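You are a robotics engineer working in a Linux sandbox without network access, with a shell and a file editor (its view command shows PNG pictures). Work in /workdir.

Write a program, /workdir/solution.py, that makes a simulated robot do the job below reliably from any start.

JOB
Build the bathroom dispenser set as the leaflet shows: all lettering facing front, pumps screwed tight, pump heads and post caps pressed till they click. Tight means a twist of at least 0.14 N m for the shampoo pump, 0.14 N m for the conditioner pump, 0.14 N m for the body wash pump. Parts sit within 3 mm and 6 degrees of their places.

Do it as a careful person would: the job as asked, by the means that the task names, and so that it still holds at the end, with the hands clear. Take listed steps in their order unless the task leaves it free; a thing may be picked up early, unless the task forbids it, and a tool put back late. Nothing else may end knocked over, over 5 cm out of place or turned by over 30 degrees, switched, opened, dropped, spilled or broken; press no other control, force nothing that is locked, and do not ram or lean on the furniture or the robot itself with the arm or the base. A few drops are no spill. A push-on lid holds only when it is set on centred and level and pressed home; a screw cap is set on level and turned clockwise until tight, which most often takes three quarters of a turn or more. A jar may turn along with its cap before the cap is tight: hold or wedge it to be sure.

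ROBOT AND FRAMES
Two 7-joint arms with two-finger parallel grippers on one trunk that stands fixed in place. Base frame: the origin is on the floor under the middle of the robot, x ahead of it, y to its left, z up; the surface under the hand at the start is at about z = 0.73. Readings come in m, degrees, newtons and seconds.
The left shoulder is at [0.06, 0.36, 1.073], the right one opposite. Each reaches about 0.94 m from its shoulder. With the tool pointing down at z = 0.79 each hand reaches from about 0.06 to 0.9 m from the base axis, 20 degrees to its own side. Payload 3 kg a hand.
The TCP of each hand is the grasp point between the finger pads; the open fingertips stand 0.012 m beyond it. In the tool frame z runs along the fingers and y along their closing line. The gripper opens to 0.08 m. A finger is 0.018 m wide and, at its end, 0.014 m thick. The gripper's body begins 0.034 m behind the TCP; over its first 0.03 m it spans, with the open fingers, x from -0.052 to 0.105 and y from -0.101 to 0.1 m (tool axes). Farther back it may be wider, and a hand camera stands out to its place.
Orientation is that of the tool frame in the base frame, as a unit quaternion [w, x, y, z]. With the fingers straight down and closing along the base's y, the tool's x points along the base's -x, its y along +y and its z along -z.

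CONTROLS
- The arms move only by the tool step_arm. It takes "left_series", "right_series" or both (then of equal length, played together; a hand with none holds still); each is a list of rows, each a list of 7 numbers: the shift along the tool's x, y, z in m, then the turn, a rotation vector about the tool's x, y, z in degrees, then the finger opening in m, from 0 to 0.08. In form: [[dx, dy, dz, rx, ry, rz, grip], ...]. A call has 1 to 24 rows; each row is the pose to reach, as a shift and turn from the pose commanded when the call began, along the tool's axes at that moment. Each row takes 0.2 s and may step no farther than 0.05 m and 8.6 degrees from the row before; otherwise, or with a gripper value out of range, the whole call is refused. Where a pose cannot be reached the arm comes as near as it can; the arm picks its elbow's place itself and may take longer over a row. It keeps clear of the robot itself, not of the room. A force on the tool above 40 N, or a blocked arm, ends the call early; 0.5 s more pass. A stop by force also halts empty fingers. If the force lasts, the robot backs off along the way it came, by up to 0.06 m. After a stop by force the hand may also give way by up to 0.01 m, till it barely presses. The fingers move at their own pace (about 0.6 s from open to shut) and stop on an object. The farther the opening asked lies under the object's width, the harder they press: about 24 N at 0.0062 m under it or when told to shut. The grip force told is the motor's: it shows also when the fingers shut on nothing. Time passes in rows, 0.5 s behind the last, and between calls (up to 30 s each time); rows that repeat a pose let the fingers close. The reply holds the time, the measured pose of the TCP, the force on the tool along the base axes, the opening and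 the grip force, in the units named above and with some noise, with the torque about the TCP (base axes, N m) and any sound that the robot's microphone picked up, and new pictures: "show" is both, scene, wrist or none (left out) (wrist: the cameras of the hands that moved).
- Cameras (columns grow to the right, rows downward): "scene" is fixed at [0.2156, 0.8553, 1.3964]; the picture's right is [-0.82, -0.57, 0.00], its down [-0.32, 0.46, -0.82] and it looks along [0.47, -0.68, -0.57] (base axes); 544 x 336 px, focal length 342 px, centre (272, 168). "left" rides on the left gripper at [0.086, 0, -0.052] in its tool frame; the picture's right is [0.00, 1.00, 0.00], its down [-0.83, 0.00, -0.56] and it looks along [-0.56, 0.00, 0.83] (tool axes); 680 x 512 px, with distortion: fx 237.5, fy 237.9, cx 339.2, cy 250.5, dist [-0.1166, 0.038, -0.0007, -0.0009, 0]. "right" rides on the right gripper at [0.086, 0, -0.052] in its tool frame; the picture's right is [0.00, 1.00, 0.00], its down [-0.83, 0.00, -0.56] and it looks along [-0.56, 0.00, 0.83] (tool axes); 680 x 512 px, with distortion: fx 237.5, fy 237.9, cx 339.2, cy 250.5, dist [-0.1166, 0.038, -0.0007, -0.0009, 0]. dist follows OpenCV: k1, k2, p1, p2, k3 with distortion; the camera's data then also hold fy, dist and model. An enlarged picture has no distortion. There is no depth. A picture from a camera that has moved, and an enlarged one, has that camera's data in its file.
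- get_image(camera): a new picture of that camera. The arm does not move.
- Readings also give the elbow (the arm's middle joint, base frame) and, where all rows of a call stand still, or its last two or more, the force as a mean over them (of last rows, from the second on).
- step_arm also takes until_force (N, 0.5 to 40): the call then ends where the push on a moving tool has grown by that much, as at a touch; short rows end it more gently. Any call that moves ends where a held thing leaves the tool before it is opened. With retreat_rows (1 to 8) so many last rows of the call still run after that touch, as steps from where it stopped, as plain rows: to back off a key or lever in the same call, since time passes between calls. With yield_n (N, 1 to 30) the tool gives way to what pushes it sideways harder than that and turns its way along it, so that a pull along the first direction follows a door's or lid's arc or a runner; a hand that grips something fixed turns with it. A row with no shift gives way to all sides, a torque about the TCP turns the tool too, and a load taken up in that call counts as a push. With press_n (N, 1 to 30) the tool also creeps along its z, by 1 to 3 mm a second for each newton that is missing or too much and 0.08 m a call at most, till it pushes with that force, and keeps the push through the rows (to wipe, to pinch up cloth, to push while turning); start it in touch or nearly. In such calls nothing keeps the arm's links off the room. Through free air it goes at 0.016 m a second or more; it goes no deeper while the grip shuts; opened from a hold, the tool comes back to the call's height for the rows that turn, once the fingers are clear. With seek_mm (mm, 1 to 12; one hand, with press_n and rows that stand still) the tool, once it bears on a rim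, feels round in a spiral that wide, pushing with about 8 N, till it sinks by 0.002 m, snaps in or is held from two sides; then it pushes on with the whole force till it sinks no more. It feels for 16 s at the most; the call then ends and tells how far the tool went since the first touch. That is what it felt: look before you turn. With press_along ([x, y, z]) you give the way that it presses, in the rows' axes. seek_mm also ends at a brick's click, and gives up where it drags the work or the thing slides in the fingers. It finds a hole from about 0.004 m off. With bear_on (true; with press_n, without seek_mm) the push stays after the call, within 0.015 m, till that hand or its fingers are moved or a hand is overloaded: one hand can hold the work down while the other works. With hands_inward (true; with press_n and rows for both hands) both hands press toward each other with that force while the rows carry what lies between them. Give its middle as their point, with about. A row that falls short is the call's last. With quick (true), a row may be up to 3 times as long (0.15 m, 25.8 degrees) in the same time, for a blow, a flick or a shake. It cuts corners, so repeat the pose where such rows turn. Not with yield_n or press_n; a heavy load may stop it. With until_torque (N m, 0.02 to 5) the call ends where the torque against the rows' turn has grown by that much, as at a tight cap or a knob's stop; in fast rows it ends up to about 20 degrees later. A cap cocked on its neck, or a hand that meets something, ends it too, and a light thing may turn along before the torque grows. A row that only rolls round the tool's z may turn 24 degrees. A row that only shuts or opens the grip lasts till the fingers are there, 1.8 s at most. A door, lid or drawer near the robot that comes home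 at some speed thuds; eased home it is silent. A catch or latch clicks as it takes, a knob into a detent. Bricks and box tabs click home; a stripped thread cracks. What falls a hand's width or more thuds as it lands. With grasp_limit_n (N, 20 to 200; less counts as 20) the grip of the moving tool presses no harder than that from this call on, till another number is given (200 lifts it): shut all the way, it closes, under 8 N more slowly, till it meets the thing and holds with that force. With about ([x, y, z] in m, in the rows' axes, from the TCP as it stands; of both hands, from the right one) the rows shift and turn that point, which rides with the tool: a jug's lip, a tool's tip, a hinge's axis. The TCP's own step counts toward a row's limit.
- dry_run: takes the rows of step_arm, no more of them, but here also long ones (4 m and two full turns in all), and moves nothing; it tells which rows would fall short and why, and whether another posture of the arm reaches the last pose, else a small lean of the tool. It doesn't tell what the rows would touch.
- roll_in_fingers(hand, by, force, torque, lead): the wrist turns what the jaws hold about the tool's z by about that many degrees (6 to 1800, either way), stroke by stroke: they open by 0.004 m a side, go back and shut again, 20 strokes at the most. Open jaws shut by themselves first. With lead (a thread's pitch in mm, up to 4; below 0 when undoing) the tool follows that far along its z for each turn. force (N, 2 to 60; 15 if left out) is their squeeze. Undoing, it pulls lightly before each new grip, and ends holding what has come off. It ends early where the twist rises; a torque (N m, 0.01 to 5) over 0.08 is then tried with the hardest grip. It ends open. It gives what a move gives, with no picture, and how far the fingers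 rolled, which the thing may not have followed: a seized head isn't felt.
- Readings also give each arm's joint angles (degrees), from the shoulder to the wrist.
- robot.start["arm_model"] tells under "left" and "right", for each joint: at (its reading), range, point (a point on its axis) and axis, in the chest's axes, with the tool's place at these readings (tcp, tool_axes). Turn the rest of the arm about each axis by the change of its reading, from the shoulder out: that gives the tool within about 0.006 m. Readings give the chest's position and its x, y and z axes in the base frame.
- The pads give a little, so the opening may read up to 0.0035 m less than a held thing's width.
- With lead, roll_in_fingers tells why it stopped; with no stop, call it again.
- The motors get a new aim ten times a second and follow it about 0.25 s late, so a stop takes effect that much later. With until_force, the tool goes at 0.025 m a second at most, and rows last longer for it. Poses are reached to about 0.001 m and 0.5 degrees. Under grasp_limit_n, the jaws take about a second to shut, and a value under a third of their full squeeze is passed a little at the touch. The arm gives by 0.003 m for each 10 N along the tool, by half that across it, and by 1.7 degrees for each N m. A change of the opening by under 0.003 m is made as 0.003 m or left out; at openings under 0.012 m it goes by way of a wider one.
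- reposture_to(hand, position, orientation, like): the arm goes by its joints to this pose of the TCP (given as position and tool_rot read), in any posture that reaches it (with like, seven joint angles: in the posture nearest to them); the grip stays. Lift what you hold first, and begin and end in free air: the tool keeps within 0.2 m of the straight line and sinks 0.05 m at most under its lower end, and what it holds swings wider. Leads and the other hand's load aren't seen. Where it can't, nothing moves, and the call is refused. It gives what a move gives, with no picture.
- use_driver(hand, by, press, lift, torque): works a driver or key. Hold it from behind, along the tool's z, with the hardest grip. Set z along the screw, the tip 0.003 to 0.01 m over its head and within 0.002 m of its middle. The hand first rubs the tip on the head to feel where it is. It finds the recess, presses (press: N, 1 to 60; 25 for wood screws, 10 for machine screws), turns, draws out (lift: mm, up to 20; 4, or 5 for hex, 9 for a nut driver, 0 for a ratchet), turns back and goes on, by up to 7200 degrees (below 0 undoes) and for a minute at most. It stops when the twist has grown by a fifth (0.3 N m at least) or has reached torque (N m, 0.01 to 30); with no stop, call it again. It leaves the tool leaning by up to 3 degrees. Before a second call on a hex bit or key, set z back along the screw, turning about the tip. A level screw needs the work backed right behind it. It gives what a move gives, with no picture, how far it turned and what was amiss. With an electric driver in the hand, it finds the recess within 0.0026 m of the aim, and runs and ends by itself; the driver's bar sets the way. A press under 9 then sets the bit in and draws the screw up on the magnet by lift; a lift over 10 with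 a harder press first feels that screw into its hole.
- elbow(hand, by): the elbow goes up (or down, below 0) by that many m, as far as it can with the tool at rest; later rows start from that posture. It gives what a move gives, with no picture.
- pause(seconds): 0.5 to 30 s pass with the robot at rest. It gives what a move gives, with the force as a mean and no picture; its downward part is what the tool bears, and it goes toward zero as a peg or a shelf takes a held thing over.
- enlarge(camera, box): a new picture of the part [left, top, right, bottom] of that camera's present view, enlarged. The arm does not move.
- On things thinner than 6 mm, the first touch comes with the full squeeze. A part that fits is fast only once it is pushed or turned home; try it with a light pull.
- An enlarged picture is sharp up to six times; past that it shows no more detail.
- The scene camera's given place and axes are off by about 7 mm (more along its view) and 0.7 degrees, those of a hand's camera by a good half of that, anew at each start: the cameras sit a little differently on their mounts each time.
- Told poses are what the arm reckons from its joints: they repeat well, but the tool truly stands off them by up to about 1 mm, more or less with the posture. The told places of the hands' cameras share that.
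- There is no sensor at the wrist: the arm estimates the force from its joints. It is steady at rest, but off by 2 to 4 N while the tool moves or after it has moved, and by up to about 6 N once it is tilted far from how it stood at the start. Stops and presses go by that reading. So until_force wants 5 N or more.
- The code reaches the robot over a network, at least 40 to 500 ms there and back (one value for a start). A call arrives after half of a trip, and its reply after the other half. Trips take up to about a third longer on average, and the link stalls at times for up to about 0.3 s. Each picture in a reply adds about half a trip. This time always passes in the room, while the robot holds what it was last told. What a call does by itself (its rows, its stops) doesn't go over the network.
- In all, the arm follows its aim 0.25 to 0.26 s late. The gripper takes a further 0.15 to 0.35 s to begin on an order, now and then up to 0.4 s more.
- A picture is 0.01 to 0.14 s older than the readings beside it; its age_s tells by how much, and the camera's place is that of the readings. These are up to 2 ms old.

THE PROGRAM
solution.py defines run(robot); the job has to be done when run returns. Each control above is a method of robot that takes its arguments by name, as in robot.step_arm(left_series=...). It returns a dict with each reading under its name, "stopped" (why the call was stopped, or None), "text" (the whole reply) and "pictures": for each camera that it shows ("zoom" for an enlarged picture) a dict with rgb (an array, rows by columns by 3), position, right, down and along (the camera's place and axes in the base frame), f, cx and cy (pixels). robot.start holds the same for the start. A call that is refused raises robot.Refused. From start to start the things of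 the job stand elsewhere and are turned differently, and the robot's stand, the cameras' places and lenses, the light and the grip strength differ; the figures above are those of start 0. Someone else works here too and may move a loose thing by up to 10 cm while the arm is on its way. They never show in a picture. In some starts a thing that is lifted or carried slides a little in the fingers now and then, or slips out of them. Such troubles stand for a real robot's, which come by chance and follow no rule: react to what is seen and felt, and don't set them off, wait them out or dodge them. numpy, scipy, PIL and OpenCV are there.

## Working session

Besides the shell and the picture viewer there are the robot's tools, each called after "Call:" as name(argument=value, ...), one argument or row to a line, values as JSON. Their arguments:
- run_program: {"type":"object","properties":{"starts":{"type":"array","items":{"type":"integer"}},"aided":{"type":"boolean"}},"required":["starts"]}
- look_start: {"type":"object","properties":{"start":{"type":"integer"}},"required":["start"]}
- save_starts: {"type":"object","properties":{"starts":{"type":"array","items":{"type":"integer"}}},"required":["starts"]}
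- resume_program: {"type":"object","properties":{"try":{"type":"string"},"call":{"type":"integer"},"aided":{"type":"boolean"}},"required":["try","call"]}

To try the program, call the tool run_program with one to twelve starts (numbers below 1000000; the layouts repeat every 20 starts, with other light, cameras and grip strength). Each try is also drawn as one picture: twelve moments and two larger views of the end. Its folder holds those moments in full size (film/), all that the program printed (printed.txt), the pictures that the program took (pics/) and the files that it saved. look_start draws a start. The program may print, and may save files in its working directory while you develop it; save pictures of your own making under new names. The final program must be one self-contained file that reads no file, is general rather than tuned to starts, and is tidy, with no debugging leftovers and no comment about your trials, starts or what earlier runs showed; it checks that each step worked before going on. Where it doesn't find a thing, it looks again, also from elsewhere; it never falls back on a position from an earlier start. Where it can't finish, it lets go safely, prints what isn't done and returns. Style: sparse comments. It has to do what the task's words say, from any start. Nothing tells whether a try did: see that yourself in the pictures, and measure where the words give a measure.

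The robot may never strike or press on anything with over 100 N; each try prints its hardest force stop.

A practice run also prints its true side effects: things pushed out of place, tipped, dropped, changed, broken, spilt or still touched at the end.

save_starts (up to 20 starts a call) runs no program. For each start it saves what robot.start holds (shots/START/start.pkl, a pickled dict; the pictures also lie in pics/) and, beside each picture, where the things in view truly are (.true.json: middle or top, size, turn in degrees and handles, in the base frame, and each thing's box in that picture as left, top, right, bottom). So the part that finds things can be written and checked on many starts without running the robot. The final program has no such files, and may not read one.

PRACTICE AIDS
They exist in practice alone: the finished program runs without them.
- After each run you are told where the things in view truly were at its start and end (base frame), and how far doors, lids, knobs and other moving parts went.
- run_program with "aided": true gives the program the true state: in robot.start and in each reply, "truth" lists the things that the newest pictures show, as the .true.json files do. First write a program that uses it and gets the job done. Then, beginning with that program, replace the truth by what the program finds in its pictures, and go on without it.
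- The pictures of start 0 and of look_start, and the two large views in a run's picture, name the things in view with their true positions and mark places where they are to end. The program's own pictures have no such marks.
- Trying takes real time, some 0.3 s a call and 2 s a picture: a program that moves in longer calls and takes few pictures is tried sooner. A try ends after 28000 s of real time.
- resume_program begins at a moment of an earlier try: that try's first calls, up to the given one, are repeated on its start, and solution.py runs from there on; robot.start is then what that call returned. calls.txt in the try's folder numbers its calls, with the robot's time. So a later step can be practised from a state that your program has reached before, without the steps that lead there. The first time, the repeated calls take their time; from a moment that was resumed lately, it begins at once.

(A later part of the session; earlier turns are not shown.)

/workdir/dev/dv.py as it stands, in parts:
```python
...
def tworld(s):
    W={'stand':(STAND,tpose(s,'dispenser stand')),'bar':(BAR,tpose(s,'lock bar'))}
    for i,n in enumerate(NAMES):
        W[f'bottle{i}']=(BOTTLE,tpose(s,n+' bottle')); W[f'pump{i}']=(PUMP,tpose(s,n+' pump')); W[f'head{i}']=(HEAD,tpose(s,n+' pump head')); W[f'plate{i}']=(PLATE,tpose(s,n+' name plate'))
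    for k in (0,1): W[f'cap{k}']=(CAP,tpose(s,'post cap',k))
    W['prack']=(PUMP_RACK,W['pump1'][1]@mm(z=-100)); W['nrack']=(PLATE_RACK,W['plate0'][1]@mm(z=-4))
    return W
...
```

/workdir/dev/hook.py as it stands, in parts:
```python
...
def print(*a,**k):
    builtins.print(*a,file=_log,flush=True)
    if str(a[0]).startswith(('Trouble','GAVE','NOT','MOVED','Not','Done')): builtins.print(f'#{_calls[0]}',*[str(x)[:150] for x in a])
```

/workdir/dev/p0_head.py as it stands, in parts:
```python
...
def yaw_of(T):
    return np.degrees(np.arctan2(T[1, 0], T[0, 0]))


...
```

```bash
cd /workdir/runs; for s in 5 13; do echo ==== $s; grep -n "Trouble" 027_start$s/log.txt | head -3; n=$(grep -n "Trouble" 027_start$s/log.txt | head -1 | cut -d: -f1); sed -n "$((n-12)),$((n+14))p" 027_start$s/log.txt | cut -c1-420; done
```

```text
==== 5
132:Trouble: the left post cap is not where it was.
319:Trouble: the right arm fell short by 166 mm and 1 degrees.
321:Trouble: the right arm fell short by 55 mm and 0 degrees.
  #157 v36 t398 c57 bears   [ 0.   0.3 -0.9] [ 1.7 -0.2 -0.5] 0 
  #158 v36 t400 c57 bears   [-0.2  0.5 -0.6] [ 1.3 -0.5 -1.1] 0 
  #159 v36 t401 c58 bears   [ 0.   0.8 -1. ] [ 1.4 -0.6 -1.2] 0 
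  #160 v36 t402 c58 bears   [ 0.   0.6 -0.7] [ 1.2 -0.5 -0.5] 0 
  #161 v36 t404 c58 bears   [ 0.2  0.7 -1. ] [ 0.8 -0.3 -0.8] 0 
  #162 v36 t405 c58 bears   [0.1 0.6 0.6] [0.  0.1 3.6] 0 
  #165 v37 t410 c58 sight lock bar (571.1 78.8 838.1 y-81.0 t0.0) 0.808 placed (-0.2 0.1 -0.8 y-0.0 t0.0)  | err 0.1 0.8 -0.9 y-0.0 truetilt 0
== state 165 before left post cap
  #165 v37 t410 c58 pick left post cap (490.4 -251.8 730.6 y18.0 t0.0) right 0.000 (0.0 0.0 16.0 y180.0 t180.0) -41 
MOVED t427 post cap by 98 [0.491, -0.252, 0.739] y-71.0 -> [0.4, -0.288, 0.739] y-68.0 tilt 0
  #169 v37 t427 c58 felt   0.7 left [-0.6  0.8  0.6] 
  #170 v38 t427 c58 sight left post cap (484.3 -257.6 730.6 y18.0 t0.0) 0.030  | err 84.3 30.4 1.1 y-0.0 truetilt 0
Trouble: the left post cap is not where it was.
  #188 v46 t464 c61 found stand (555.0 76.2 730.2 y-81.0 t0.0) 0.823  | err -0.0 1.2 -0.3 y-0.0 truetilt 0
  #188 v46 t464 c65 found plate rack (416.9 286.1 730.6 y81.5 t0.0) 
  #188 v46 t464 c69 found left post cap (399.7 -287.3 730.6 y1.7 t0.0)  | err -0.3 0.7 1.1 y0.0 truetilt 0
== state 188 before left post cap
  #188 v46 t464 c69 pick left post cap (399.7 -287.3 730.6 y1.7 t0.0) right 0.000 (0.0 0.0 16.0 y180.0 t180.0) -55 
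  #191 v46 t487 c70 felt   0.4 left [1.  1.3 0.7] 
  #192 v47 t487 c70 sight left post cap (399.4 -287.3 730.5 y1.7 t0.0) 0.836  | err -0.6 0.7 1.0 y0.0 truetilt 0
  #193 v47 t492 c70 felt   0.5 left [-0.3  2.2  1.3] 
  #194 v47 t494 c70 gripped   16.500 27.400 
  #198 v47 t510 c71 felt   0.3 left [-0.1  0.4  2.5] 
  #199 v48 t510 c73 holdfits   0.75/0.0 0.75/0.1 0.64/2.5 0.71/2.4 0.36/11.8 
  #199 v48 t510 c73 sight left post cap (554.3 183.1 869.9 y18.9 t0.0) 0.753 hold (0.0 -0.1 0.1 y0.0 t0.0)  | err -0.7 0.1 0.4 y0.0 truetilt 0
  #200 v49 t510 c73 sight stand (555.2 75.9 730.8 y-81.0 t0.0) 0.854  | err 0.2 0.9 0.3 y0.0 truetilt 0
  #201 v49 t515 c73 felt   0.3 left [0.5 1.7 1. ] 
==== 13
322:Trouble: the right arm fell short by 198 mm and 4 degrees.
324:Trouble: the right arm fell short by 52 mm and 0 degrees.
326:Trouble: the right arm fell short by 55 mm and 0 degrees.
  #422 v76 t1070 c108 pressed   902.5 [-1.7 -0.2  6.9]  
  #423 v76 t1071 c108 pressed   900.9 [-2.9 -0.6  9.7]  
      #424 step_arm {} stopped: None {'heard': 'snap'}
  #424 v76 t1073 c108 pressed   896.3 [-2.5  0.   7. ] snap 
  #428 v77 t1078 c108 sight body wash pump head (621.8 -57.1 879.2 y-29.2 t0.0) 0.788 placed (-0.0 0.3 0.4 y0.8 t0.0)  | err 1.0 -0.5 0.4 y1.8 truetilt 0
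== state 428 before shampoo name plate
  #432 v77 t1093 c110 felt   0.5 left [ 1.5 -0.2 -1.2] 
  #433 v78 t1093 c110 sight shampoo name plate (457.0 290.8 734.7 y-90.0 t0.0) 0.702  | err 0.0 0.8 0.7 y1.0 truetilt 0
  #433 v78 t1093 c110 face shampoo name plate (457.0 290.8 734.7 y-90.0 t0.0) 0.162 2009.941 
  #433 v78 t1093 c110 pick shampoo name plate (457.0 290.8 734.7 y-90.0 t0.0) right 0.000 (-0.0 -5.3 34.1 y-90.0 t154.0) -110 
      #435 step_arm {} stopped: None {'right hand out of reach, approached as far as the arm can': 'row 20 (row 20: the arm would meet the other arm; short by 0.033 m and 1.0 degrees)'}
      #436 step_arm {} stopped: None {'right hand out of reach, approached as far as the arm can': 'row 1 (row 1: the arm would meet the other arm; short by 0.021 m and 1.0 degrees)'}
Trouble: the right arm fell short by 198 mm and 4 degrees.
      #437 step_arm {} stopped: None {'right hand out of reach, approached as far as the arm can': 'row 1 (row 1: the arm would meet the other arm; short by 0.024 m and 0.0 degrees)'}
Trouble: the right arm fell short by 52 mm and 0 degrees.
      #438 step_arm {} stopped: None {'right hand out of reach, approached as far as the arm can': 'row 1 (row 1: the arm would meet the other arm; short by 0.028 m and 0.0 degrees)'}
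Trouble: the right arm fell short by 55 mm and 0 degrees.
      #439 step_arm {} stopped: None {'right hand out of reach, approached as far as the arm can': 'row 1 (row 1: the arm would meet the other arm; short by 0.028 m and 0.0 degrees)'}
Trouble: the right arm fell short by 55 mm and 0 degrees.
      #440 step_arm {} stopped: None {'right hand out of reach, approached as far as the arm can': 'row 1 (row 1: the arm would meet the other arm; short by 0.028 m and 0.0 degrees)'}
Trouble: the right arm fell short by 55 mm and 0 degrees.
GAVE UP the right arm fell short by 55 mm and 0 degrees
== state 440 gave up
NOT PLACED ['shampoo name plate', 'body wash name plate', 'conditioner name plate']
```

```bash
cd /workdir/runs; sed -n 308,330p 027_start5/log.txt | cut -c1-330; echo ====9; n=$(grep -n "Trouble" 027_start9/log.txt | head -1 | cut -d: -f1); sed -n "$((n-8)),\$p" 027_start9/log.txt | cut -c1-330; grep -h "spot\|calibrated" 027_start9/log.txt | cut -c1-200
```

```text
  #429 v83 t1094 c98 pressed   902.1 [-0.6 -0.2  7.8]  
  #430 v83 t1095 c98 pressed   900.5 [-0.9 -0.6 11.2]  
      #431 step_arm {} stopped: None {'heard': 'snap'}
  #431 v83 t1097 c98 pressed   895.8 [-1.2 -0.1  7.7] snap 
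  #435 v84 t1102 c99 sight body wash pump head (581.1 17.9 878.9 y-81.0 t0.0) 0.690 placed (-0.6 0.8 0.4 y0.1 t0.0)  | err 0.3 1.0 1.1 y-1.0 truetilt 1
== state 435 before shampoo name plate
  #439 v84 t1117 c100 felt   0.8 left [0.7 0.2 1.7] 
  #440 v85 t1117 c100 sight shampoo name plate (417.2 286.5 734.6 y-97.2 t0.0) 0.689  | err 0.2 1.5 0.6 y1.8 truetilt 0
  #440 v85 t1117 c100 face shampoo name plate (417.2 286.5 734.6 y-97.2 t0.0) 0.128 1834.661 
  #440 v85 t1117 c100 pick shampoo name plate (417.2 286.5 734.6 y-97.2 t0.0) right 0.000 (-0.0 -5.3 34.1 y-90.0 t154.0) -120 
      #443 step_arm {} stopped: None {'right hand out of reach, approached as far as the arm can': 'row 2 (row 2: the arm would meet the other arm; short by 0.003 m and 0.0 degrees)'}
Trouble: the right arm fell short by 166 mm and 1 degrees.
      #444 step_arm {} stopped: None {'right hand out of reach, approached as far as the arm can': 'row 1 (row 1: the arm would meet the other arm; short by 0.028 m and 0.0 degrees)'}
Trouble: the right arm fell short by 55 mm and 0 degrees.
      #445 step_arm {} stopped: None {'right hand out of reach, approached as far as the arm can': 'row 1 (row 1: the arm would meet the other arm; short by 0.028 m and 0.0 degrees)'}
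Trouble: the right arm fell short by 55 mm and 0 degrees.
      #446 step_arm {} stopped: None {'right hand out of reach, approached as far as the arm can': 'row 1 (row 1: the arm would meet the other arm; short by 0.028 m and 0.0 degrees)'}
Trouble: the right arm fell short by 55 mm and 0 degrees.
      #447 step_arm {} stopped: None {'right hand out of reach, approached as far as the arm can': 'row 1 (row 1: the arm would meet the other arm; short by 0.028 m and 0.0 degrees)'}
Trouble: the right arm fell short by 55 mm and 0 degrees.
GAVE UP the right arm fell short by 55 mm and 0 degrees
== state 447 gave up
NOT PLACED ['shampoo name plate', 'body wash name plate', 'conditioner name plate']
====9
  #455 v81 t1077 c95 sight shampoo name plate (486.7 139.6 742.1 y-116.3 t0.6) 0.926 placed (-0.2 -0.0 -0.4 y-0.2 t0.6)  | err 0.9 -0.5 0.1 y-0.3 truetilt 0
== state 455 before body wash name plate
      #457 step_arm {} stopped: None {'right hand out of reach, approached as far as the arm can': 'row 19 (row 19: the arm would meet the other arm; short by 0.004 m and 2.0 degrees)'}
  #459 v81 t1090 c96 felt   3.3 left [ 0.1  1.  -0.8] 
  #460 v82 t1090 c97 sight body wash name plate (397.9 409.7 734.5 y-84.3 t0.0) 0.614  | err -0.1 -0.3 0.5 y0.7 truetilt 0
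  #460 v82 t1090 c97 face body wash name plate (397.9 409.7 734.5 y95.7 t0.0) 0.004 1699.408 
  #460 v82 t1090 c97 pick body wash name plate (397.9 409.7 734.5 y-84.3 t0.0) left 0.283 (-0.0 -5.3 34.1 y-90.0 t154.0) 41 
      #461 step_arm {} stopped: stopped in row 6 (left hand): the force on the tool passed its limit at 40 N (the readings are from after the stop) (hand on the other arm) {'stops so far': '1, the hardest at 40 N'}
Trouble: the right arm was stopped: stopped in row 6 (left hand): the force on the tool passed its limit at 40 N (the readings are from after the stop) (hand on the other arm); the commanded pose is now the measured one.
      #462 step_arm {} stopped: stopped in row 3 (left hand): the force on the tool passed its limit at 40 N (the readings are from after the stop) {'stops so far': '2, the hardest at 40 N'}
Trouble: the right arm was stopped: stopped in row 3 (left hand): the force on the tool passed its limit at 40 N (the readings are from after the stop); the commanded pose is now the measured one.
      #463 step_arm {} stopped: None {'stops so far': '2, the hardest at 40 N'}
Trouble: the right arm fell short by 21 mm and 2 degrees.
      #464 step_arm {} stopped: None {'stops so far': '2, the hardest at 40 N'}
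      #465 step_arm {} stopped: None {'stops so far': '2, the hardest at 40 N'}
      #466 step_arm {} stopped: None {'stops so far': '2, the hardest at 40 N'}
      #468 step_arm {} stopped: None {'stops so far': '2, the hardest at 40 N'}
      #470 step_arm {} stopped: None {'stops so far': '2, the hardest at 40 N'}
      #472 step_arm {} stopped: None {'stops so far': '2, the hardest at 40 N'}
      #474 step_arm {} stopped: None {'stops so far': '2, the hardest at 40 N'}
      #475 step_arm {} stopped: None {'stops so far': '2, the hardest at 40 N'}
Trouble: the left arm fell short by 18 mm and 5 degrees.
      #476 step_arm {} stopped: None {'stops so far': '2, the hardest at 40 N'}
      #477 step_arm {} stopped: None {'stops so far': '2, the hardest at 40 N'}
      #478 step_arm {} stopped: None {'stops so far': '2, the hardest at 40 N'}
      #480 step_arm {} stopped: None {'stops so far': '2, the hardest at 40 N'}
      #482 step_arm {} stopped: None {'stops so far': '2, the hardest at 40 N'}
      #484 step_arm {} stopped: None {'stops so far': '2, the hardest at 40 N'}
      #486 step_arm {} stopped: None {'stops so far': '2, the hardest at 40 N'}
      #487 step_arm {} stopped: None {'stops so far': '2, the hardest at 40 N'}
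      #489 step_arm {} stopped: None {'stops so far': '2, the hardest at 40 N'}
      #491 step_arm {} stopped: None {'stops so far': '2, the hardest at 40 N'}
      #493 step_arm {} stopped: None {'stops so far': '2, the hardest at 40 N'}
  #494 v94 t1153 c102 found stand (496.0 65.8 730.4 y-115.6 t0.0) 0.790  | err 0.0 -0.2 -0.1 y0.4 truetilt 0
== state 494 before body wash name plate
  #494 v94 t1153 c105 pick body wash name plate (397.9 409.7 734.5 y-84.3 t0.0) left 0.283 (-0.0 -5.3 34.1 y-90.0 t154.0) 41 
      #495 step_arm {} stopped: None {'stops so far': '2, the hardest at 40 N'}
      #496 step_arm {'until_force': 10} stopped: None {'stops so far': '2, the hardest at 40 N'}
  #496 v94 t1169 c106 felt   0.6 left [0.3 1.5 0.8] 
  #497 v95 t1169 c106 sight body wash name plate (398.0 409.6 734.5 y-85.3 t0.0) 0.609  | err -0.0 -0.4 0.5 y-0.3 truetilt 0
      #498 step_arm {'until_force': 8} stopped: None {'stops so far': '2, the hardest at 40 N'}
      #499 step_arm {'until_force': 8} stopped: None {'stops so far': '2, the hardest at 40 N'}
  #499 v95 t1175 c106 felt   1.2 left [-1.4  3.1  1.1] 
      #500 step_arm {} stopped: None {'stops so far': '2, the hardest at 40 N'}
  #500 v95 t1177 c106 gripped   48.800 39.200 
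      #501 step_arm {} stopped: None {'stops so far': '2, the hardest at 40 N'}
      #502 step_arm {} stopped: None {'stops so far': '2, the hardest at 40 N'}
      #503 step_arm {} stopped: None {'stops so far': '2, the hardest at 40 N'}
      #504 step_arm {'until_force': 10} stopped: None {'stops so far': '2, the hardest at 40 N'}
  #504 v95 t1193 c107 felt   0.9 left [-1.6  0.6 -0.5] 
  #505 v96 t1193 c109 holdfits   0.89/0.1 0.90/0.7 0.70/2.8 0.90/2.1 0.72/5.5 
  #505 v96 t1193 c109 sight body wash name plate (432.2 26.2 761.3 y-115.7 t0.3) 0.892 hold (0.8 0.0 -0.5 y-0.1 t0.0)  | err 0.2 0.2 0.3 y0.3 truetilt 1
  #506 v97 t1193 c109 sight stand (495.8 65.8 730.8 y-115.7 t0.0) 0.710  | err -0.2 -0.2 0.3 y0.3 truetilt 0
      #507 step_arm {'until_force': 8} stopped: None {'stops so far': '2, the hardest at 40 N'}
  #507 v97 t1197 c109 felt   0.6 left [-0.9  1.5  1.5] 
      #508 step_arm {} stopped: None {'stops so far': '2, the hardest at 40 N'}
  #508 v97 t1198 c109 bears   [ 0.2 -0.4  0.2] [-0.4  2.3  0.4] 0 
      #509 step_arm {} stopped: None {'stops so far': '2, the hardest at 40 N'}
  #509 v97 t1199 c109 bears   [ 0.2 -0.3  0.2] [-2.4  0.4 -0.8] 0 
      #510 step_arm {} stopped: None {'stops so far': '2, the hardest at 40 N'}
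  #510 v97 t1200 c109 bears   [ 0.3 -0.1  0.2] [-2.1  1.1 -0.4] 0 
      #511 step_arm {} stopped: None {'stops so far': '2, the hardest at 40 N'}
  #511 v97 t1201 c109 bears   [ 0.  -0.1 -0. ] [-0.3  1.1  0.2] 0 
      #512 step_arm {} stopped: None {'stops so far': '2, the hardest at 40 N'}
      #513 step_arm {} stopped: None {'stops so far': '2, the hardest at 40 N'}
  #514 v98 t1204 c109 sight body wash name plate (432.7 27.2 742.4 y-115.8 t2.7) 0.920 placed (0.1 0.8 -0.4 y-0.1 t2.7)  | err 0.1 0.5 0.4 y0.2 truetilt 0
== state 514 before conditioner name plate
      #515 step_arm {} stopped: None {'stops so far': '2, the hardest at 40 N'}
      #516 step_arm {'until_force': 10} stopped: None {'stops so far': '2, the hardest at 40 N'}
  #516 v98 t1215 c111 felt   0.5 left [ 0.3  1.2 -1. ] 
  #517 v99 t1215 c111 sight conditioner name plate (411.5 246.2 734.5 y-84.5 t0.0) 0.760  | err 0.5 0.2 0.5 y0.5 truetilt 0
  #517 v99 t1215 c111 face conditioner name plate (411.5 246.2 734.5 y-84.5 t0.0) 0.107 1938.132 
  #517 v99 t1215 c111 pick conditioner name plate (411.5 246.2 734.5 y-84.5 t0.0) left 0.030 (-0.0 -5.3 34.1 y-90.0 t154.0) 76 
      #518 step_arm {} stopped: None {'stops so far': '2, the hardest at 40 N'}
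      #519 step_arm {'until_force': 10} stopped: None {'stops so far': '2, the hardest at 40 N'}
  #519 v99 t1225 c111 felt   0.5 left [-1.2  1.7  0.6] 
  #520 v100 t1225 c111 sight conditioner name plate (411.1 246.6 734.2 y-86.0 t0.0) 0.893  | err 0.1 0.6 0.2 y-1.0 truetilt 0
      #521 step_arm {'until_force': 8} stopped: None {'left hand out of reach, approached as far as the arm can': 'row 11 (row 11: joint 6 at its end (1 is at the shoulder); short by 0.005 m and 0.0 degrees)', 'stops so far': '2, the hardest at 40 N'}
  #521 v100 t1228 c111 felt   25.0 left [-0.9  1.8  1.2] 
      #522 step_arm {} stopped: None {'stops so far': '2, the hardest at 40 N'}
  #522 v100 t1231 c111 gripped   0.000 29.800 
Trouble: the conditioner name plate was not gripped.
      #523 step_arm {} stopped: None {'stops so far': '2, the hardest at 40 N'}
      #524 step_arm {} stopped: None {'stops so far': '2, the hardest at 40 N'}
Trouble: the left arm fell short by 24 mm and 0 degrees.
      #525 step_arm {} stopped: None {'stops so far': '2, the hardest at 40 N'}
      #526 step_arm {} stopped: None {'stops so far': '2, the hardest at 40 N'}
      #527 step_arm {} stopped: None {'stops so far': '2, the hardest at 40 N'}
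      #529 step_arm {} stopped: None {'stops so far': '2, the hardest at 40 N'}
      #531 step_arm {} stopped: None {'stops so far': '2, the hardest at 40 N'}
      #533 step_arm {} stopped: None {'stops so far': '2, the hardest at 40 N'}
      #535 step_arm {} stopped: None {'stops so far': '2, the hardest at 40 N'}
      #536 step_arm {} stopped: None {'stops so far': '2, the hardest at 40 N'}
      #538 step_arm {} stopped: None {'stops so far': '2, the hardest at 40 N'}
      #540 step_arm {} stopped: None {'stops so far': '2, the hardest at 40 N'}
      #542 step_arm {} stopped: None {'stops so far': '2, the hardest at 40 N'}
  #543 v108 t1266 c115 found stand (496.0 65.8 730.8 y-115.7 t0.0) 0.805  | err -0.0 -0.2 0.3 y0.3 truetilt 0
== state 543 before conditioner name plate
  #543 v108 t1266 c118 pick conditioner name plate (411.1 246.6 734.2 y-86.0 t0.0) left 0.033 (-0.0 -5.3 34.1 y-90.0 t154.0) 74 
      #544 step_arm {} stopped: None {'stops so far': '2, the hardest at 40 N'}
      #545 step_arm {'until_force': 10} stopped: None {'stops so far': '2, the hardest at 40 N'}
  #545 v108 t1281 c119 felt   0.5 left [-1.   1.1  0.4] 
  #546 v109 t1281 c119 sight conditioner name plate (410.9 246.7 733.9 y-86.0 t0.0) 0.892  | err -0.1 0.7 -0.1 y-1.0 truetilt 0
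      #547 step_arm {'until_force': 8} stopped: None {'left hand out of reach, approached as far as the arm can': 'row 10 (row 10: joint 6 at its end (1 is at the shoulder); short by 0.004 m and 0.0 degrees)', 'stops so far': '2, the hardest at 40 N'}
  #547 v109 t1284 c119 felt   26.1 left [-0.6  1.3 -0.8] 
      #548 step_arm {} stopped: None {'stops so far': '2, the hardest at 40 N'}
  #548 v109 t1286 c119 gripped   0.000 30.300 
Trouble: the conditioner name plate was not gripped.
      #549 step_arm {} stopped: None {'stops so far': '2, the hardest at 40 N'}
      #550 step_arm {} stopped: None {'stops so far': '2, the hardest at 40 N'}
Trouble: the left arm fell short by 26 mm and 0 degrees.
      #551 step_arm {} stopped: None {'stops so far': '2, the hardest at 40 N'}
      #552 step_arm {} stopped: None {'stops so far': '2, the hardest at 40 N'}
      #553 step_arm {} stopped: None {'stops so far': '2, the hardest at 40 N'}
      #555 step_arm {} stopped: None {'stops so far': '2, the hardest at 40 N'}
      #557 step_arm {} stopped: None {'stops so far': '2, the hardest at 40 N'}
      #559 step_arm {} stopped: None {'stops so far': '2, the hardest at 40 N'}
      #561 step_arm {} stopped: None {'stops so far': '2, the hardest at 40 N'}
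      #562 step_arm {} stopped: None {'stops so far': '2, the hardest at 40 N'}
      #564 step_arm {} stopped: None {'stops so far': '2, the hardest at 40 N'}
      #566 step_arm {} stopped: None {'stops so far': '2, the hardest at 40 N'}
      #568 step_arm {} stopped: None {'stops so far': '2, the hardest at 40 N'}
  #569 v117 t1323 c122 found stand (495.9 65.9 730.8 y-115.6 t0.0) 0.825  | err -0.1 -0.1 0.3 y0.4 truetilt 0
== state 569 before conditioner name plate
  #569 v117 t1323 c125 pick conditioner name plate (410.9 246.7 733.9 y-86.0 t0.0) left 0.033 (-0.0 -5.3 34.1 y-90.0 t154.0) 74 
      #570 step_arm {} stopped: None {'stops so far': '2, the hardest at 40 N'}
      #571 step_arm {'until_force': 10} stopped: None {'stops so far': '2, the hardest at 40 N'}
  #571 v117 t1338 c125 felt   0.5 left [-1.2  2.2  1.5] 
  #572 v118 t1338 c126 sight conditioner name plate (411.6 246.5 733.7 y-85.8 t0.0) 0.899  | err 0.6 0.5 -0.3 y-0.8 truetilt 0
      #573 step_arm {'until_force': 8} stopped: None {'left hand out of reach, approached as far as the arm can': 'row 11 (row 11: joint 6 at its end (1 is at the shoulder); short by 0.004 m and 0.0 degrees)', 'stops so far': '2, the hardest at 40 N'}
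  #573 v118 t1341 c126 felt   24.3 left [-1.9  1.6  0. ] 
      #574 step_arm {} stopped: None {'stops so far': '2, the hardest at 40 N'}
  #574 v118 t1344 c126 gripped   0.000 26.400 
Trouble: the conditioner name plate was not gripped.
GAVE UP the conditioner name plate was not gripped
== state 574 gave up
NOT PLACED ['conditioner name plate']
  #27 v13 t55 c11 calibrated left stand (496.2 65.5 730.5 y-115.6 t0.0) 0.891 [-0.6  0.1  1.9  6.8  4.8  3.8]  | err 0.2 0.5 -0.0 y0.4 truetilt 0
  #35 v16 t78 c13 calibrated right stand (496.1 65.4 730.6 y-115.7 t0.0) 0.843 [-2.7 -1.9  1.1  5.  -0.7 -1.8]  | err 0.1 0.4 0.1 y0.3 truetilt 0
  #35 v16 t78 c32 spot stand (496.1 65.4 730.6 y-115.7 t0.0) -0.435 0.042 0.000 0.595 
```

```bash
cd /workdir/runs; ls 027_start13 | grep -v "^v\|^hold\|^state"; ls 027_start13/film
```

```text
calls.txt
film
film.png
log.txt
pics
printed.txt
solution.py
00_0s.png
01_28s.png
02_85s.png
03_157s.png
04_205s.png
05_256s.png
06_357s.png
07_450s.png
08_558s.png
09_693s.png
10_960s.png
11_1109s.png
```

```bash
cd /workdir; python3 -c "
import pickle,numpy as np
s=pickle.load(open('shots/0/start.pkl','rb'))
for side in('left','right'):
    print(side)
    for k,v in s['arm_model'][side].items(): print(' ',k,np.round(np.array(v),4).tolist())
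print(s['text'][:3000])
"; grep -n "" runs/027_start9/calls.txt | sed -n '455,464p;519,524p' | cut -c1-260
```

```text
left
  at [10.13, 7.25, 4.2, 106.49, -0.57, 66.3, 14.49]
  range [[-164.0, 164.0], [-99.0, 99.0], [-164.0, 164.0], [6.0, 174.0], [-164.0, 164.0], [-33.0, 179.0], [-209.0, 119.0]]
  point [[0.06, 0.36, 0.0], [0.06, 0.36, 0.0], [0.0993, 0.353, 0.3135], [0.1786, 0.3327, 0.3031], [0.5512, 0.237, 0.2241], [0.5512, 0.237, 0.2241], [0.6363, 0.2149, 0.1171]]
  axis [[0.0, 0.0, -1.0], [0.1758, 0.9844, 0.0], [-0.1243, 0.0222, -0.992], [0.2469, 0.969, -0.0093], [-0.8862, 0.2297, 0.4023], [0.2508, 0.968, -0.0002], [0.0004, 0.0001, 1.0]]
455:455 1076.8 s enlarge
456:456 1083.0 s step_arm
457:457 1087.3 s step_arm
458:458 1088.1 s step_arm
459:459 1090.1 s step_arm
460:460 1090.2 s enlarge
461:461 1092.8 s step_arm
462:462 1093.8 s step_arm
463:463 1095.3 s step_arm
464:464 1096.9 s step_arm
519:519 1225.3 s step_arm
520:520 1225.4 s enlarge
521:521 1228.4 s step_arm
522:522 1230.6 s step_arm
523:523 1232.4 s step_arm
524:524 1234.0 s step_armTraceback (most recent call last):
    return bound(*args, **kwds)
numpy._core._exceptions._UFuncOutputCastingError: Cannot cast ufunc 'multiply' output from dtype('float64') to dtype('bool') with casting rule 'same_kind'

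During handling of the above exception, another exception occurred:

Traceback (most recent call last):
  File "<string>", line 6, in <module>
    for k,v in s['arm_model'][side].items(): print(' ',k,np.round(np.array(v),4).tolist())
                                                         ~~~~~~~~^^^^^^^^^^^^^^^
numpy._core._exceptions._UFuncOutputCastingError: Cannot cast ufunc 'multiply' output from dtype('float64') to dtype('bool') with casting rule 'same_kind'
```

View /workdir/runs/027_start13/film.png

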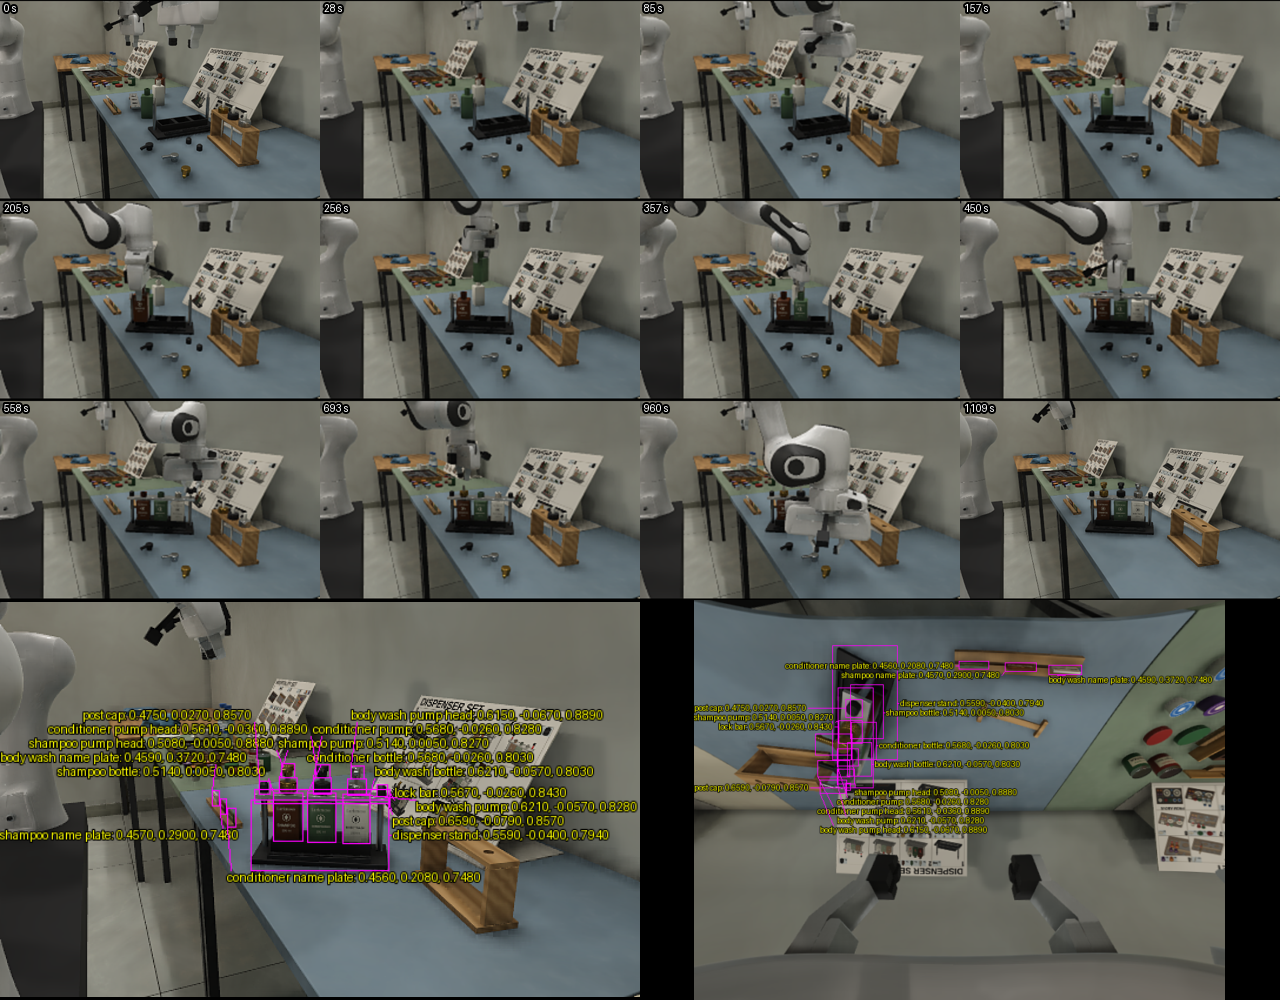

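```bash
cd /workdir/runs; for s in 6 10; do echo ==== $s; n=$(grep -n "Trouble" 027_start$s/log.txt | head -1 | cut -d: -f1); sed -n "$((n>14?n-14:1)),$((n+22))p" 027_start$s/log.txt | cut -c1-260; done; echo ==== 16; cat 027_start16/log.txt | cut -c1-200 | head -40
```

```text
==== 6
  #48 v17 t153 c90 felt   0.3 left [ 0.  -1.1  0.5] 
  #49 v18 t153 c93 holdfits   0.77/0.0 0.80/0.2 0.79/0.2 0.80/0.2 0.78/0.1 
  #49 v18 t153 c93 sight body wash bottle (680.1 209.7 745.2 y-150.1 t0.4) 0.804 hold (0.2 0.4 -0.2 y0.1 t0.2)  | err -0.6 -0.5 1.1 y-0.1 truetilt 0
  #50 v18 t158 c93 felt   0.6 left [ 1.  -1.2  0.8] 
  #54 v19 t163 c93 sight body wash bottle (679.9 210.7 730.5 y-150.1 t0.0) 0.831  | err -0.1 -0.3 1.4 y-0.1 truetilt 0
  #54 v19 t163 c93 pick stand (589.4 20.5 730.5 y6.0 t0.0) right 1.094 (-24.0 16.3 32.0 y-0.0 t180.0) 103 
  #60 v19 t187 c94 felt   0.7 left [0.1 0.2 3.8] 
  #61 v20 t187 c95 sight stand (589.5 20.6 730.6 y6.0 t0.0) 0.896  | err 0.5 -0.4 0.1 y0.0 truetilt 0
  #62 v20 t191 c95 felt   0.5 left [0.2 3.7 4. ] 
  #63 v20 t193 c95 gripped   58.000 42.800 
  #67 v21 t201 c99 holdfits   0.18/0.0 0.73/8.8 0.74/8.8 0.75/8.7 0.72/8.8 
  #67 v21 t201 c99 sight stand (479.9 64.9 747.3 y-89.8 t8.4) 0.745 hold (-5.2 -0.1 -3.9 y-0.1 t8.7)  | err 0.3 0.7 0.1 y0.2 truetilt 8
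      #68 step_arm {'until_force': 8} stopped: stopped in row 3 (right hand): touch {}
  #68 v21 t207 c99 felt   9.7 left [ -1.9   1.8 -11.9] 
Trouble: something is in the way of the stand.
Trouble: the right arm fell short by 9 mm and 1 degrees.
  #84 v27 t239 c113 found left post cap (567.2 -149.2 730.5 y12.6 t0.0)  | err 0.2 0.8 1.0 y0.0 truetilt 0
  #84 v27 t239 c113 found right post cap (458.8 -102.3 730.5 y2.1 t0.0)  | err -0.2 -0.3 1.0 y0.0 truetilt 0
  #84 v27 t239 c119 spot stand (520.0 60.0 730.5 y-100.0 t0.0) 0.505 0.039 28.094 10.000 
  #84 v27 t239 c123 spot stand (480.0 60.0 730.5 y-90.0 t0.0) 0.820 0.033 1.094 10.371 
  #84 v27 t239 c128 spot stand (520.0 80.0 730.5 y-70.0 t0.0) 1.321 0.026 1.094 1.142 
  #84 v27 t239 c132 spot stand (540.0 100.0 730.5 y-50.0 t0.0) 1.551 0.035 1.094 11.142 
  #84 v27 t239 c136 spot stand (480.0 100.0 730.5 y-90.0 t0.0) 1.989 0.019 1.094 1.142 
  #84 v27 t239 c139 spot stand (560.0 100.0 730.5 y-30.0 t0.0) 2.148 0.051 1.108 11.142 
  #84 v27 t239 c142 pick stand (589.5 20.6 730.6 y6.0 t0.0) right 1.094 (-24.0 16.3 32.0 y-0.0 t180.0) 103 
      #87 step_arm {} stopped: None {'heard': 'thud'}
Trouble: the stand slipped out of the fingers.
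      #91 reposture_to {} stopped: None {}
  #107 v35 t324 c146 found stand (597.4 11.5 730.6 y1.5 t0.0) 0.043  | err 107.4 443.5 1.1 y177.5 truetilt 1
  #107 v35 t324 c158 found stand (597.8 -87.3 730.6 y62.2 t0.0) 0.110  | err 107.8 344.7 1.1 y-121.8 truetilt 1
Trouble: the stand was not found.
      #122 reposture_to {} stopped: None {}
  #127 v43 t379 c161 found stand (594.3 15.9 730.6 y2.2 t0.0) 0.039  | err 104.3 447.9 1.1 y178.2 truetilt 1
  #127 v43 t379 c173 found stand (701.6 -68.3 730.6 y62.2 t0.0) 0.143  | err 211.6 363.7 1.1 y-121.8 truetilt 1
Trouble: the stand was not found.
GAVE UP the stand was not found
== state 127 gave up
==== 10
  #89 v25 t232 c50 bears   [-0.1  0.4  0.2] [-0.9  0.9  0.7] 0 
  #90 v25 t233 c50 bears   [0.2 0.4 0.1] [-0.9 -0.3  0.2] 0 
  #91 v25 t234 c50 bears   [-0.3  0.3 -0.5] [-1.4  0.3  0.2] 0 
  #92 v25 t236 c50 bears   [-0.2  0.   0.2] [-1.1  0.3  0. ] 0 
  #95 v26 t239 c50 sight shampoo bottle (557.1 41.3 742.0 y-89.8 t0.0) 0.817 placed (0.5 0.1 -0.3 y0.2 t0.0)  | err 0.1 0.3 0.8 y0.2 truetilt 0
== state 95 before conditioner bottle
  #97 v27 t245 c51 sight conditioner bottle (809.4 245.7 730.4 y71.2 t0.0) 0.625  | err 0.4 -0.3 1.2 y0.2 truetilt 0
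  #97 v27 t245 c51 face conditioner bottle (809.4 245.7 730.4 y71.2 t0.0) 0.126 916.569 
  #97 v27 t245 c52 pick conditioner bottle (809.4 245.7 730.4 y71.2 t0.0) left 0.149 (0.0 0.0 92.5 y180.0 t180.0) 125 
  #101 v27 t259 c52 felt   0.9 left [-0.3  0.9 -0.6] 
  #102 v28 t259 c53 sight conditioner bottle (808.5 245.7 730.0 y70.7 t0.0) 0.768  | err -0.5 -0.3 0.8 y-0.3 truetilt 0
  #103 v28 t264 c53 felt   0.6 left [-0.7 -1.2 -0.3] 
  #104 v28 t266 c53 gripped   47.700 23.900 
      #106 step_arm {} stopped: stopped in row 21 (left hand): the held thing left the tool {'heard': 'thud'}
Trouble: the conditioner bottle slipped out of the fingers.
MOVED t274 conditioner bottle by 14 [0.646, -0.006, 0.767] y-147.0 -> [0.649, -0.002, 0.754] y-139.0 tilt 90
  #126 v36 t307 c56 found stand (541.4 -19.7 730.3 y-90.0 t0.0) 0.859  | err 0.4 0.3 -0.2 y-0.0 truetilt 0
  #126 v36 t307 c71 found left post cap (570.3 -280.2 730.7 y6.3 t0.0)  | err 0.3 -0.2 1.2 y0.0 truetilt 0
  #126 v36 t307 c72 found right post cap (627.2 -241.1 730.7 y8.5 t0.0)  | err 0.2 -0.1 1.2 y-0.0 truetilt 0
== state 126 before conditioner bottle
  #126 v36 t307 c72 pick conditioner bottle (808.5 245.7 730.0 y70.7 t0.0) left 0.148 (0.0 0.0 92.5 y180.0 t180.0) 124 
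  #129 v36 t331 c72 felt   0.3 left [-0.5  0.1  1. ] 
  #130 v37 t331 c72 sight conditioner bottle (810.7 253.4 730.0 y61.4 t0.0) 0.084  | err 161.7 255.4 37.8 y20.4 truetilt 90
Trouble: the conditioner bottle is not where it was.
      #141 reposture_to {} stopped: None {}
  #151 v45 t369 c76 found stand (541.7 -19.8 730.3 y-90.1 t0.0) 0.827  | err 0.7 0.2 -0.2 y-0.1 truetilt 0
  #151 v45 t369 c86 found left post cap (627.5 -240.9 730.7 y34.0 t0.0)  | err 0.5 0.1 1.2 y0.0 truetilt 0
  #151 v45 t369 c86 found right post cap (570.3 -279.9 730.7 y22.8 t0.0)  | err 0.3 0.1 1.2 y0.0 truetilt 0
== state 151 before conditioner bottle
  #151 v45 t369 c86 pick conditioner bottle (808.5 245.7 730.0 y70.7 t0.0) left 0.148 (0.0 0.0 92.5 y180.0 t180.0) 124 
  #154 v45 t390 c87 felt   0.6 left [-0.3  1.3 -1.3] 
  #155 v46 t390 c87 sight conditioner bottle (808.7 241.1 730.0 y77.5 t0.0) 0.102  | err 159.7 243.1 37.8 y36.5 truetilt 90
Trouble: the conditioner bottle is not where it was.
  #175 v54 t424 c90 found stand (541.5 -19.6 730.3 y-90.0 t0.0) 0.828  | err 0.5 0.4 -0.2 y-0.0 truetilt 0
  #175 v54 t424 c101 found left post cap (570.6 -280.0 730.7 y22.8 t0.0)  | err 0.6 0.0 1.2 y0.0 truetilt 0
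  #175 v54 t424 c101 found right post cap (627.6 -241.0 730.7 y25.5 t0.0)  | err 0.6 0.0 1.2 y0.0 truetilt 0
== state 175 before conditioner bottle
==== 16
  #20 v10 t32 c6 found pump rack (572.0 -377.0 730.0 y100.5 t0.0) 
  #20 v10 t32 c9 found stand (522.5 -155.2 730.0 y-16.9 t0.0)  | err 0.5 -1.2 -0.5 y0.1 truetilt 0
  #27 v13 t58 c11 calibrated left stand (520.9 -153.8 729.9 y-17.2 t0.0) 0.840 [ 1.2 -0.4  1.   0.7  1.1  7.6]  | err -1.1 0.2 -0.6 y-0.2 truetilt 0
  #36 v16 t83 c13 calibrated right stand (522.7 -153.8 730.4 y-17.1 t0.0) 0.826 [-1.  -0.6 -0.1  0.6  1.6  5.6]  | err 0.7 0.2 -0.1 y-0.1 truetilt 0
  #36 v16 t83 c17 found shampoo bottle (614.7 359.9 730.4 y67.2 t0.0)  | err -0.3 -0.1 1.3 y1.2 truetilt 0
  #36 v16 t83 c17 found conditioner bottle (598.8 249.3 730.4 y19.4 t0.0)  | err -0.2 0.3 1.3 y0.4 truetilt 0
  #36 v16 t83 c18 found body wash bottle (395.8 -22.6 730.4 y14.7 t0.0)  | err -0.2 0.4 1.3 y-0.3 truetilt 0
  #36 v16 t83 c20 found plate rack (401.4 214.9 730.4 y106.8 t0.0) 
  #36 v16 t83 c22 found lock bar (540.8 81.2 742.4 y96.7 t0.0)  | err -1.2 0.2 0.4 y-0.3 truetilt 0
Trouble: the shampoo pump head was not found.
  #54 v24 t126 c25 found stand (522.9 -154.0 730.4 y-17.3 t0.0) 0.814  | err 0.9 -0.0 -0.1 y-0.3 truetilt 0
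  #54 v24 t126 c34 found shampoo pump head (408.8 -480.3 730.4 y-96.2 t0.0)  | err 1.0 1.0 0.6 y0.8 truetilt 0
  #54 v24 t126 c34 found conditioner pump head (375.7 -309.3 730.4 y-114.4 t0.0)  | err 1.8 -0.3 0.6 y-0.4 truetilt 0
  #54 v24 t126 c36 found body wash pump head (409.2 -415.0 730.4 y-64.6 t0.0)  | err 2.5 0.9 0.6 y-0.6 truetilt 0
  #54 v24 t126 c37 found left post cap (417.0 -338.6 730.4 y-0.5 t0.0)  | err 1.0 -0.6 0.9 y0.0 truetilt 0
  #54 v24 t126 c37 found right post cap (484.1 -366.3 730.4 y-8.3 t0.0)  | err 1.1 -0.3 0.9 y-0.0 truetilt 0
      #68 reposture_to {} stopped: None {}
  #73 v32 t175 c40 found pump rack (572.0 -375.6 730.4 y100.6 t0.0) 
  #73 v32 t175 c42 found stand (522.5 -153.7 730.4 y-17.2 t0.0)  | err 0.5 0.3 -0.1 y-0.2 truetilt 0
  #80 v35 t196 c44 calibrated left stand (520.8 -153.6 730.0 y-17.1 t0.0) 0.837 [ 0.9 -0.4  0.9  1.6  2.5  7.2]  | err -1.2 0.4 -0.5 y-0.1 truetilt 0
      #85 reposture_to {} stopped: None {}
  #90 v38 t225 c46 calibrated right stand (522.7 -153.6 730.4 y-17.2 t0.0) 0.817 [-1.  -1.  -0.1 -0.8  1.5  7.1]  | err 0.7 0.4 -0.1 y-0.2 truetilt 0
  #90 v38 t225 c50 found shampoo bottle (614.1 360.1 730.4 y68.1 t0.0)  | err -0.9 0.1 1.2 y2.1 truetilt 0
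  #90 v38 t225 c51 found conditioner bottle (597.9 249.1 730.4 y20.0 t0.0)  | err -1.1 0.1 1.2 y1.0 truetilt 0
  #90 v38 t225 c52 found body wash bottle (396.1 -22.6 730.4 y14.4 t0.0)  | err 0.1 0.4 1.2 y-0.6 truetilt 0
  #90 v38 t225 c54 found plate rack (401.1 215.2 730.4 y106.8 t0.0) 
  #90 v38 t225 c56 found lock bar (542.3 81.2 742.4 y96.0 t0.0)  | err 0.3 0.2 0.4 y-1.0 truetilt 0
Trouble: the shampoo pump head was not found.
  #108 v46 t269 c59 found stand (523.1 -153.7 730.4 y-17.3 t0.0) 0.701  | err 1.1 0.3 -0.1 y-0.3 truetilt 0
Trouble: the shampoo pump head was not found.
  #127 v54 t309 c67 found stand (523.2 -153.9 730.4 y-17.4 t0.0) 0.795  | err 1.2 0.1 -0.1 y-0.4 truetilt 0
  #127 v54 t309 c75 found shampoo pump head (408.5 -479.9 730.4 y-96.3 t0.0)  | err 0.7 1.4 0.6 y0.7 truetilt 0
  #127 v54 t309 c77 found conditioner pump head (375.9 -309.2 730.4 y-115.1 t0.0)  | err 2.2 -0.2 0.6 y-1.1 truetilt 0
  #127 v54 t309 c79 found body wash pump head (409.2 -414.4 730.4 y-64.1 t0.0)  | err 2.5 1.3 0.6 y-0.1 truetilt 0
  #127 v54 t309 c79 found left post cap (417.4 -338.3 730.4 y3.3 t0.0)  | err 1.4 -0.3 0.9 y-0.0 truetilt 0
  #127 v54 t309 c79 found right post cap (484.3 -366.0 730.4 y-22.2 t0.0)  | err 1.3 0.0 0.9 y0.0 truetilt 0
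      #132 reposture_to {} stopped: None {}
      #142 reposture_to {} stopped: None {}
  #147 v62 t362 c82 found pump rack (572.2 -375.3 730.4 y100.5 t0.0) 
  #147 v62 t362 c85 found stand (522.9 -153.9 730.4 y-17.2 t0.0)  | err 0.9 0.1 -0.1 y-0.2 truetilt 0
```

```bash
cd /workdir/dev; cat > t50.py <<'E'
from dv import *
for s in range(20):
    W=tworld(s)
    f=lambda k:'%4.0f %4.0f y%4.0f'%(W[k][1][0,3]*1000,W[k][1][1,3]*1000,yaw_of(W[k][1]))
    print(s,'stand',f('stand'),'| plates',*[f(f'plate{i}') for i in range(3)],'| prack',f('prack'),'| bar',f('bar'))
import numpy as np
for k in ('bottle','head','cap'):
    P=np.array([T[:2,3] for s in range(20) for n,(sh,T) in tworld(s).items() if n.startswith(k)])*1000
    print(k,P.min(0).round(),P.max(0).round())
E
python3 t50.py
```

```text
0 stand  662   17 y-174 | plates  592  309 y -83  602  228 y -83  582  391 y -83 | prack  798 -193 y -73 | bar  723  380 y -77
1 stand  510  -96 y   6 | plates  427  210 y -86  432  129 y -86  421  292 y -86 | prack  636 -289 y-109 | bar  537  171 y -67
2 stand  622   21 y-159 | plates  504  432 y -98  493  350 y -98  515  513 y -98 | prack  677 -221 y-107 | bar  592  389 y-100
3 stand  675 -168 y-176 | plates  505  208 y -80  519  127 y -80  491  289 y -80 | prack  725 -373 y-125 | bar  600  165 y -91
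4 stand  503  -52 y  57 | plates  453  257 y -91  452  175 y -91  454  339 y -91 | prack  581 -318 y -94 | bar  554  288 y -95
5 stand  555   75 y -81 | plates  417  285 y -99  405  204 y -99  429  366 y -99 | prack  641 -203 y-115 | bar  553  376 y -87
6 stand  589   21 y   6 | plates  450  376 y -97  440  294 y -97  460  457 y -97 | prack  630 -154 y -88 | bar  607  330 y-109
7 stand  642 -106 y-178 | plates  538  180 y -87  543   98 y -87  534  262 y -87 | prack  751 -289 y -58 | bar  637  168 y -72
8 stand  683  -30 y-171 | plates  495  210 y -95  489  128 y -95  502  291 y -95 | prack  752 -272 y -80 | bar  579  198 y -89
9 stand  496   65 y-116 | plates  405  328 y -85  411  246 y -85  398  410 y -85 | prack  575 -246 y -86 | bar  521  361 y -82
10 stand  694  -49 y  49 | plates  499  288 y -94  493  206 y -94  504  370 y -94 | prack  723 -359 y -98 | bar  596  279 y -98
11 stand  693   20 y -57 | plates  579  345 y -97  569  264 y -97  589  426 y -97 | prack  741 -227 y -90 | bar  663  290 y -90
12 stand  585  122 y-127 | plates  494  398 y -84  502  316 y -84  486  479 y -84 | prack  726 -180 y -60 | bar  636  435 y -61
13 stand  630  -87 y  -3 | plates  457  290 y -91  456  208 y -91  459  372 y -91 | prack  685 -276 y -99 | bar  575  306 y-105
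14 stand  676    6 y 171 | plates  563  341 y-100  548  260 y-100  577  422 y-100 | prack  779 -246 y-119 | bar  702  262 y -65
15 stand  603   75 y  97 | plates  456  357 y -92  453  275 y -92  458  439 y -92 | prack  707 -204 y-114 | bar  584  367 y -63
16 stand  522 -154 y -17 | plates  402  215 y -73  425  136 y -73  378  293 y -73 | prack  571 -375 y -79 | bar  542   81 y -83
17 stand  570  105 y 105 | plates  447  371 y -89  448  289 y -89  445  453 y -89 | prack  606 -155 y-100 | bar  546  438 y-100
18 stand  591  -11 y  19 | plates  451  342 y -86  458  260 y -86  445  424 y -86 | prack  690 -226 y -97 | bar  549  244 y -98
19 stand  607   30 y -83 | plates  522  322 y-101  506  242 y-101  538  403 y-101 | prack  735 -235 y-101 | bar  614  376 y -82
bottle [396. -23.] [854. 582.]
head [ 374. -481.] [672. -78.]
cap [ 386. -422.] [716. -76.]
```

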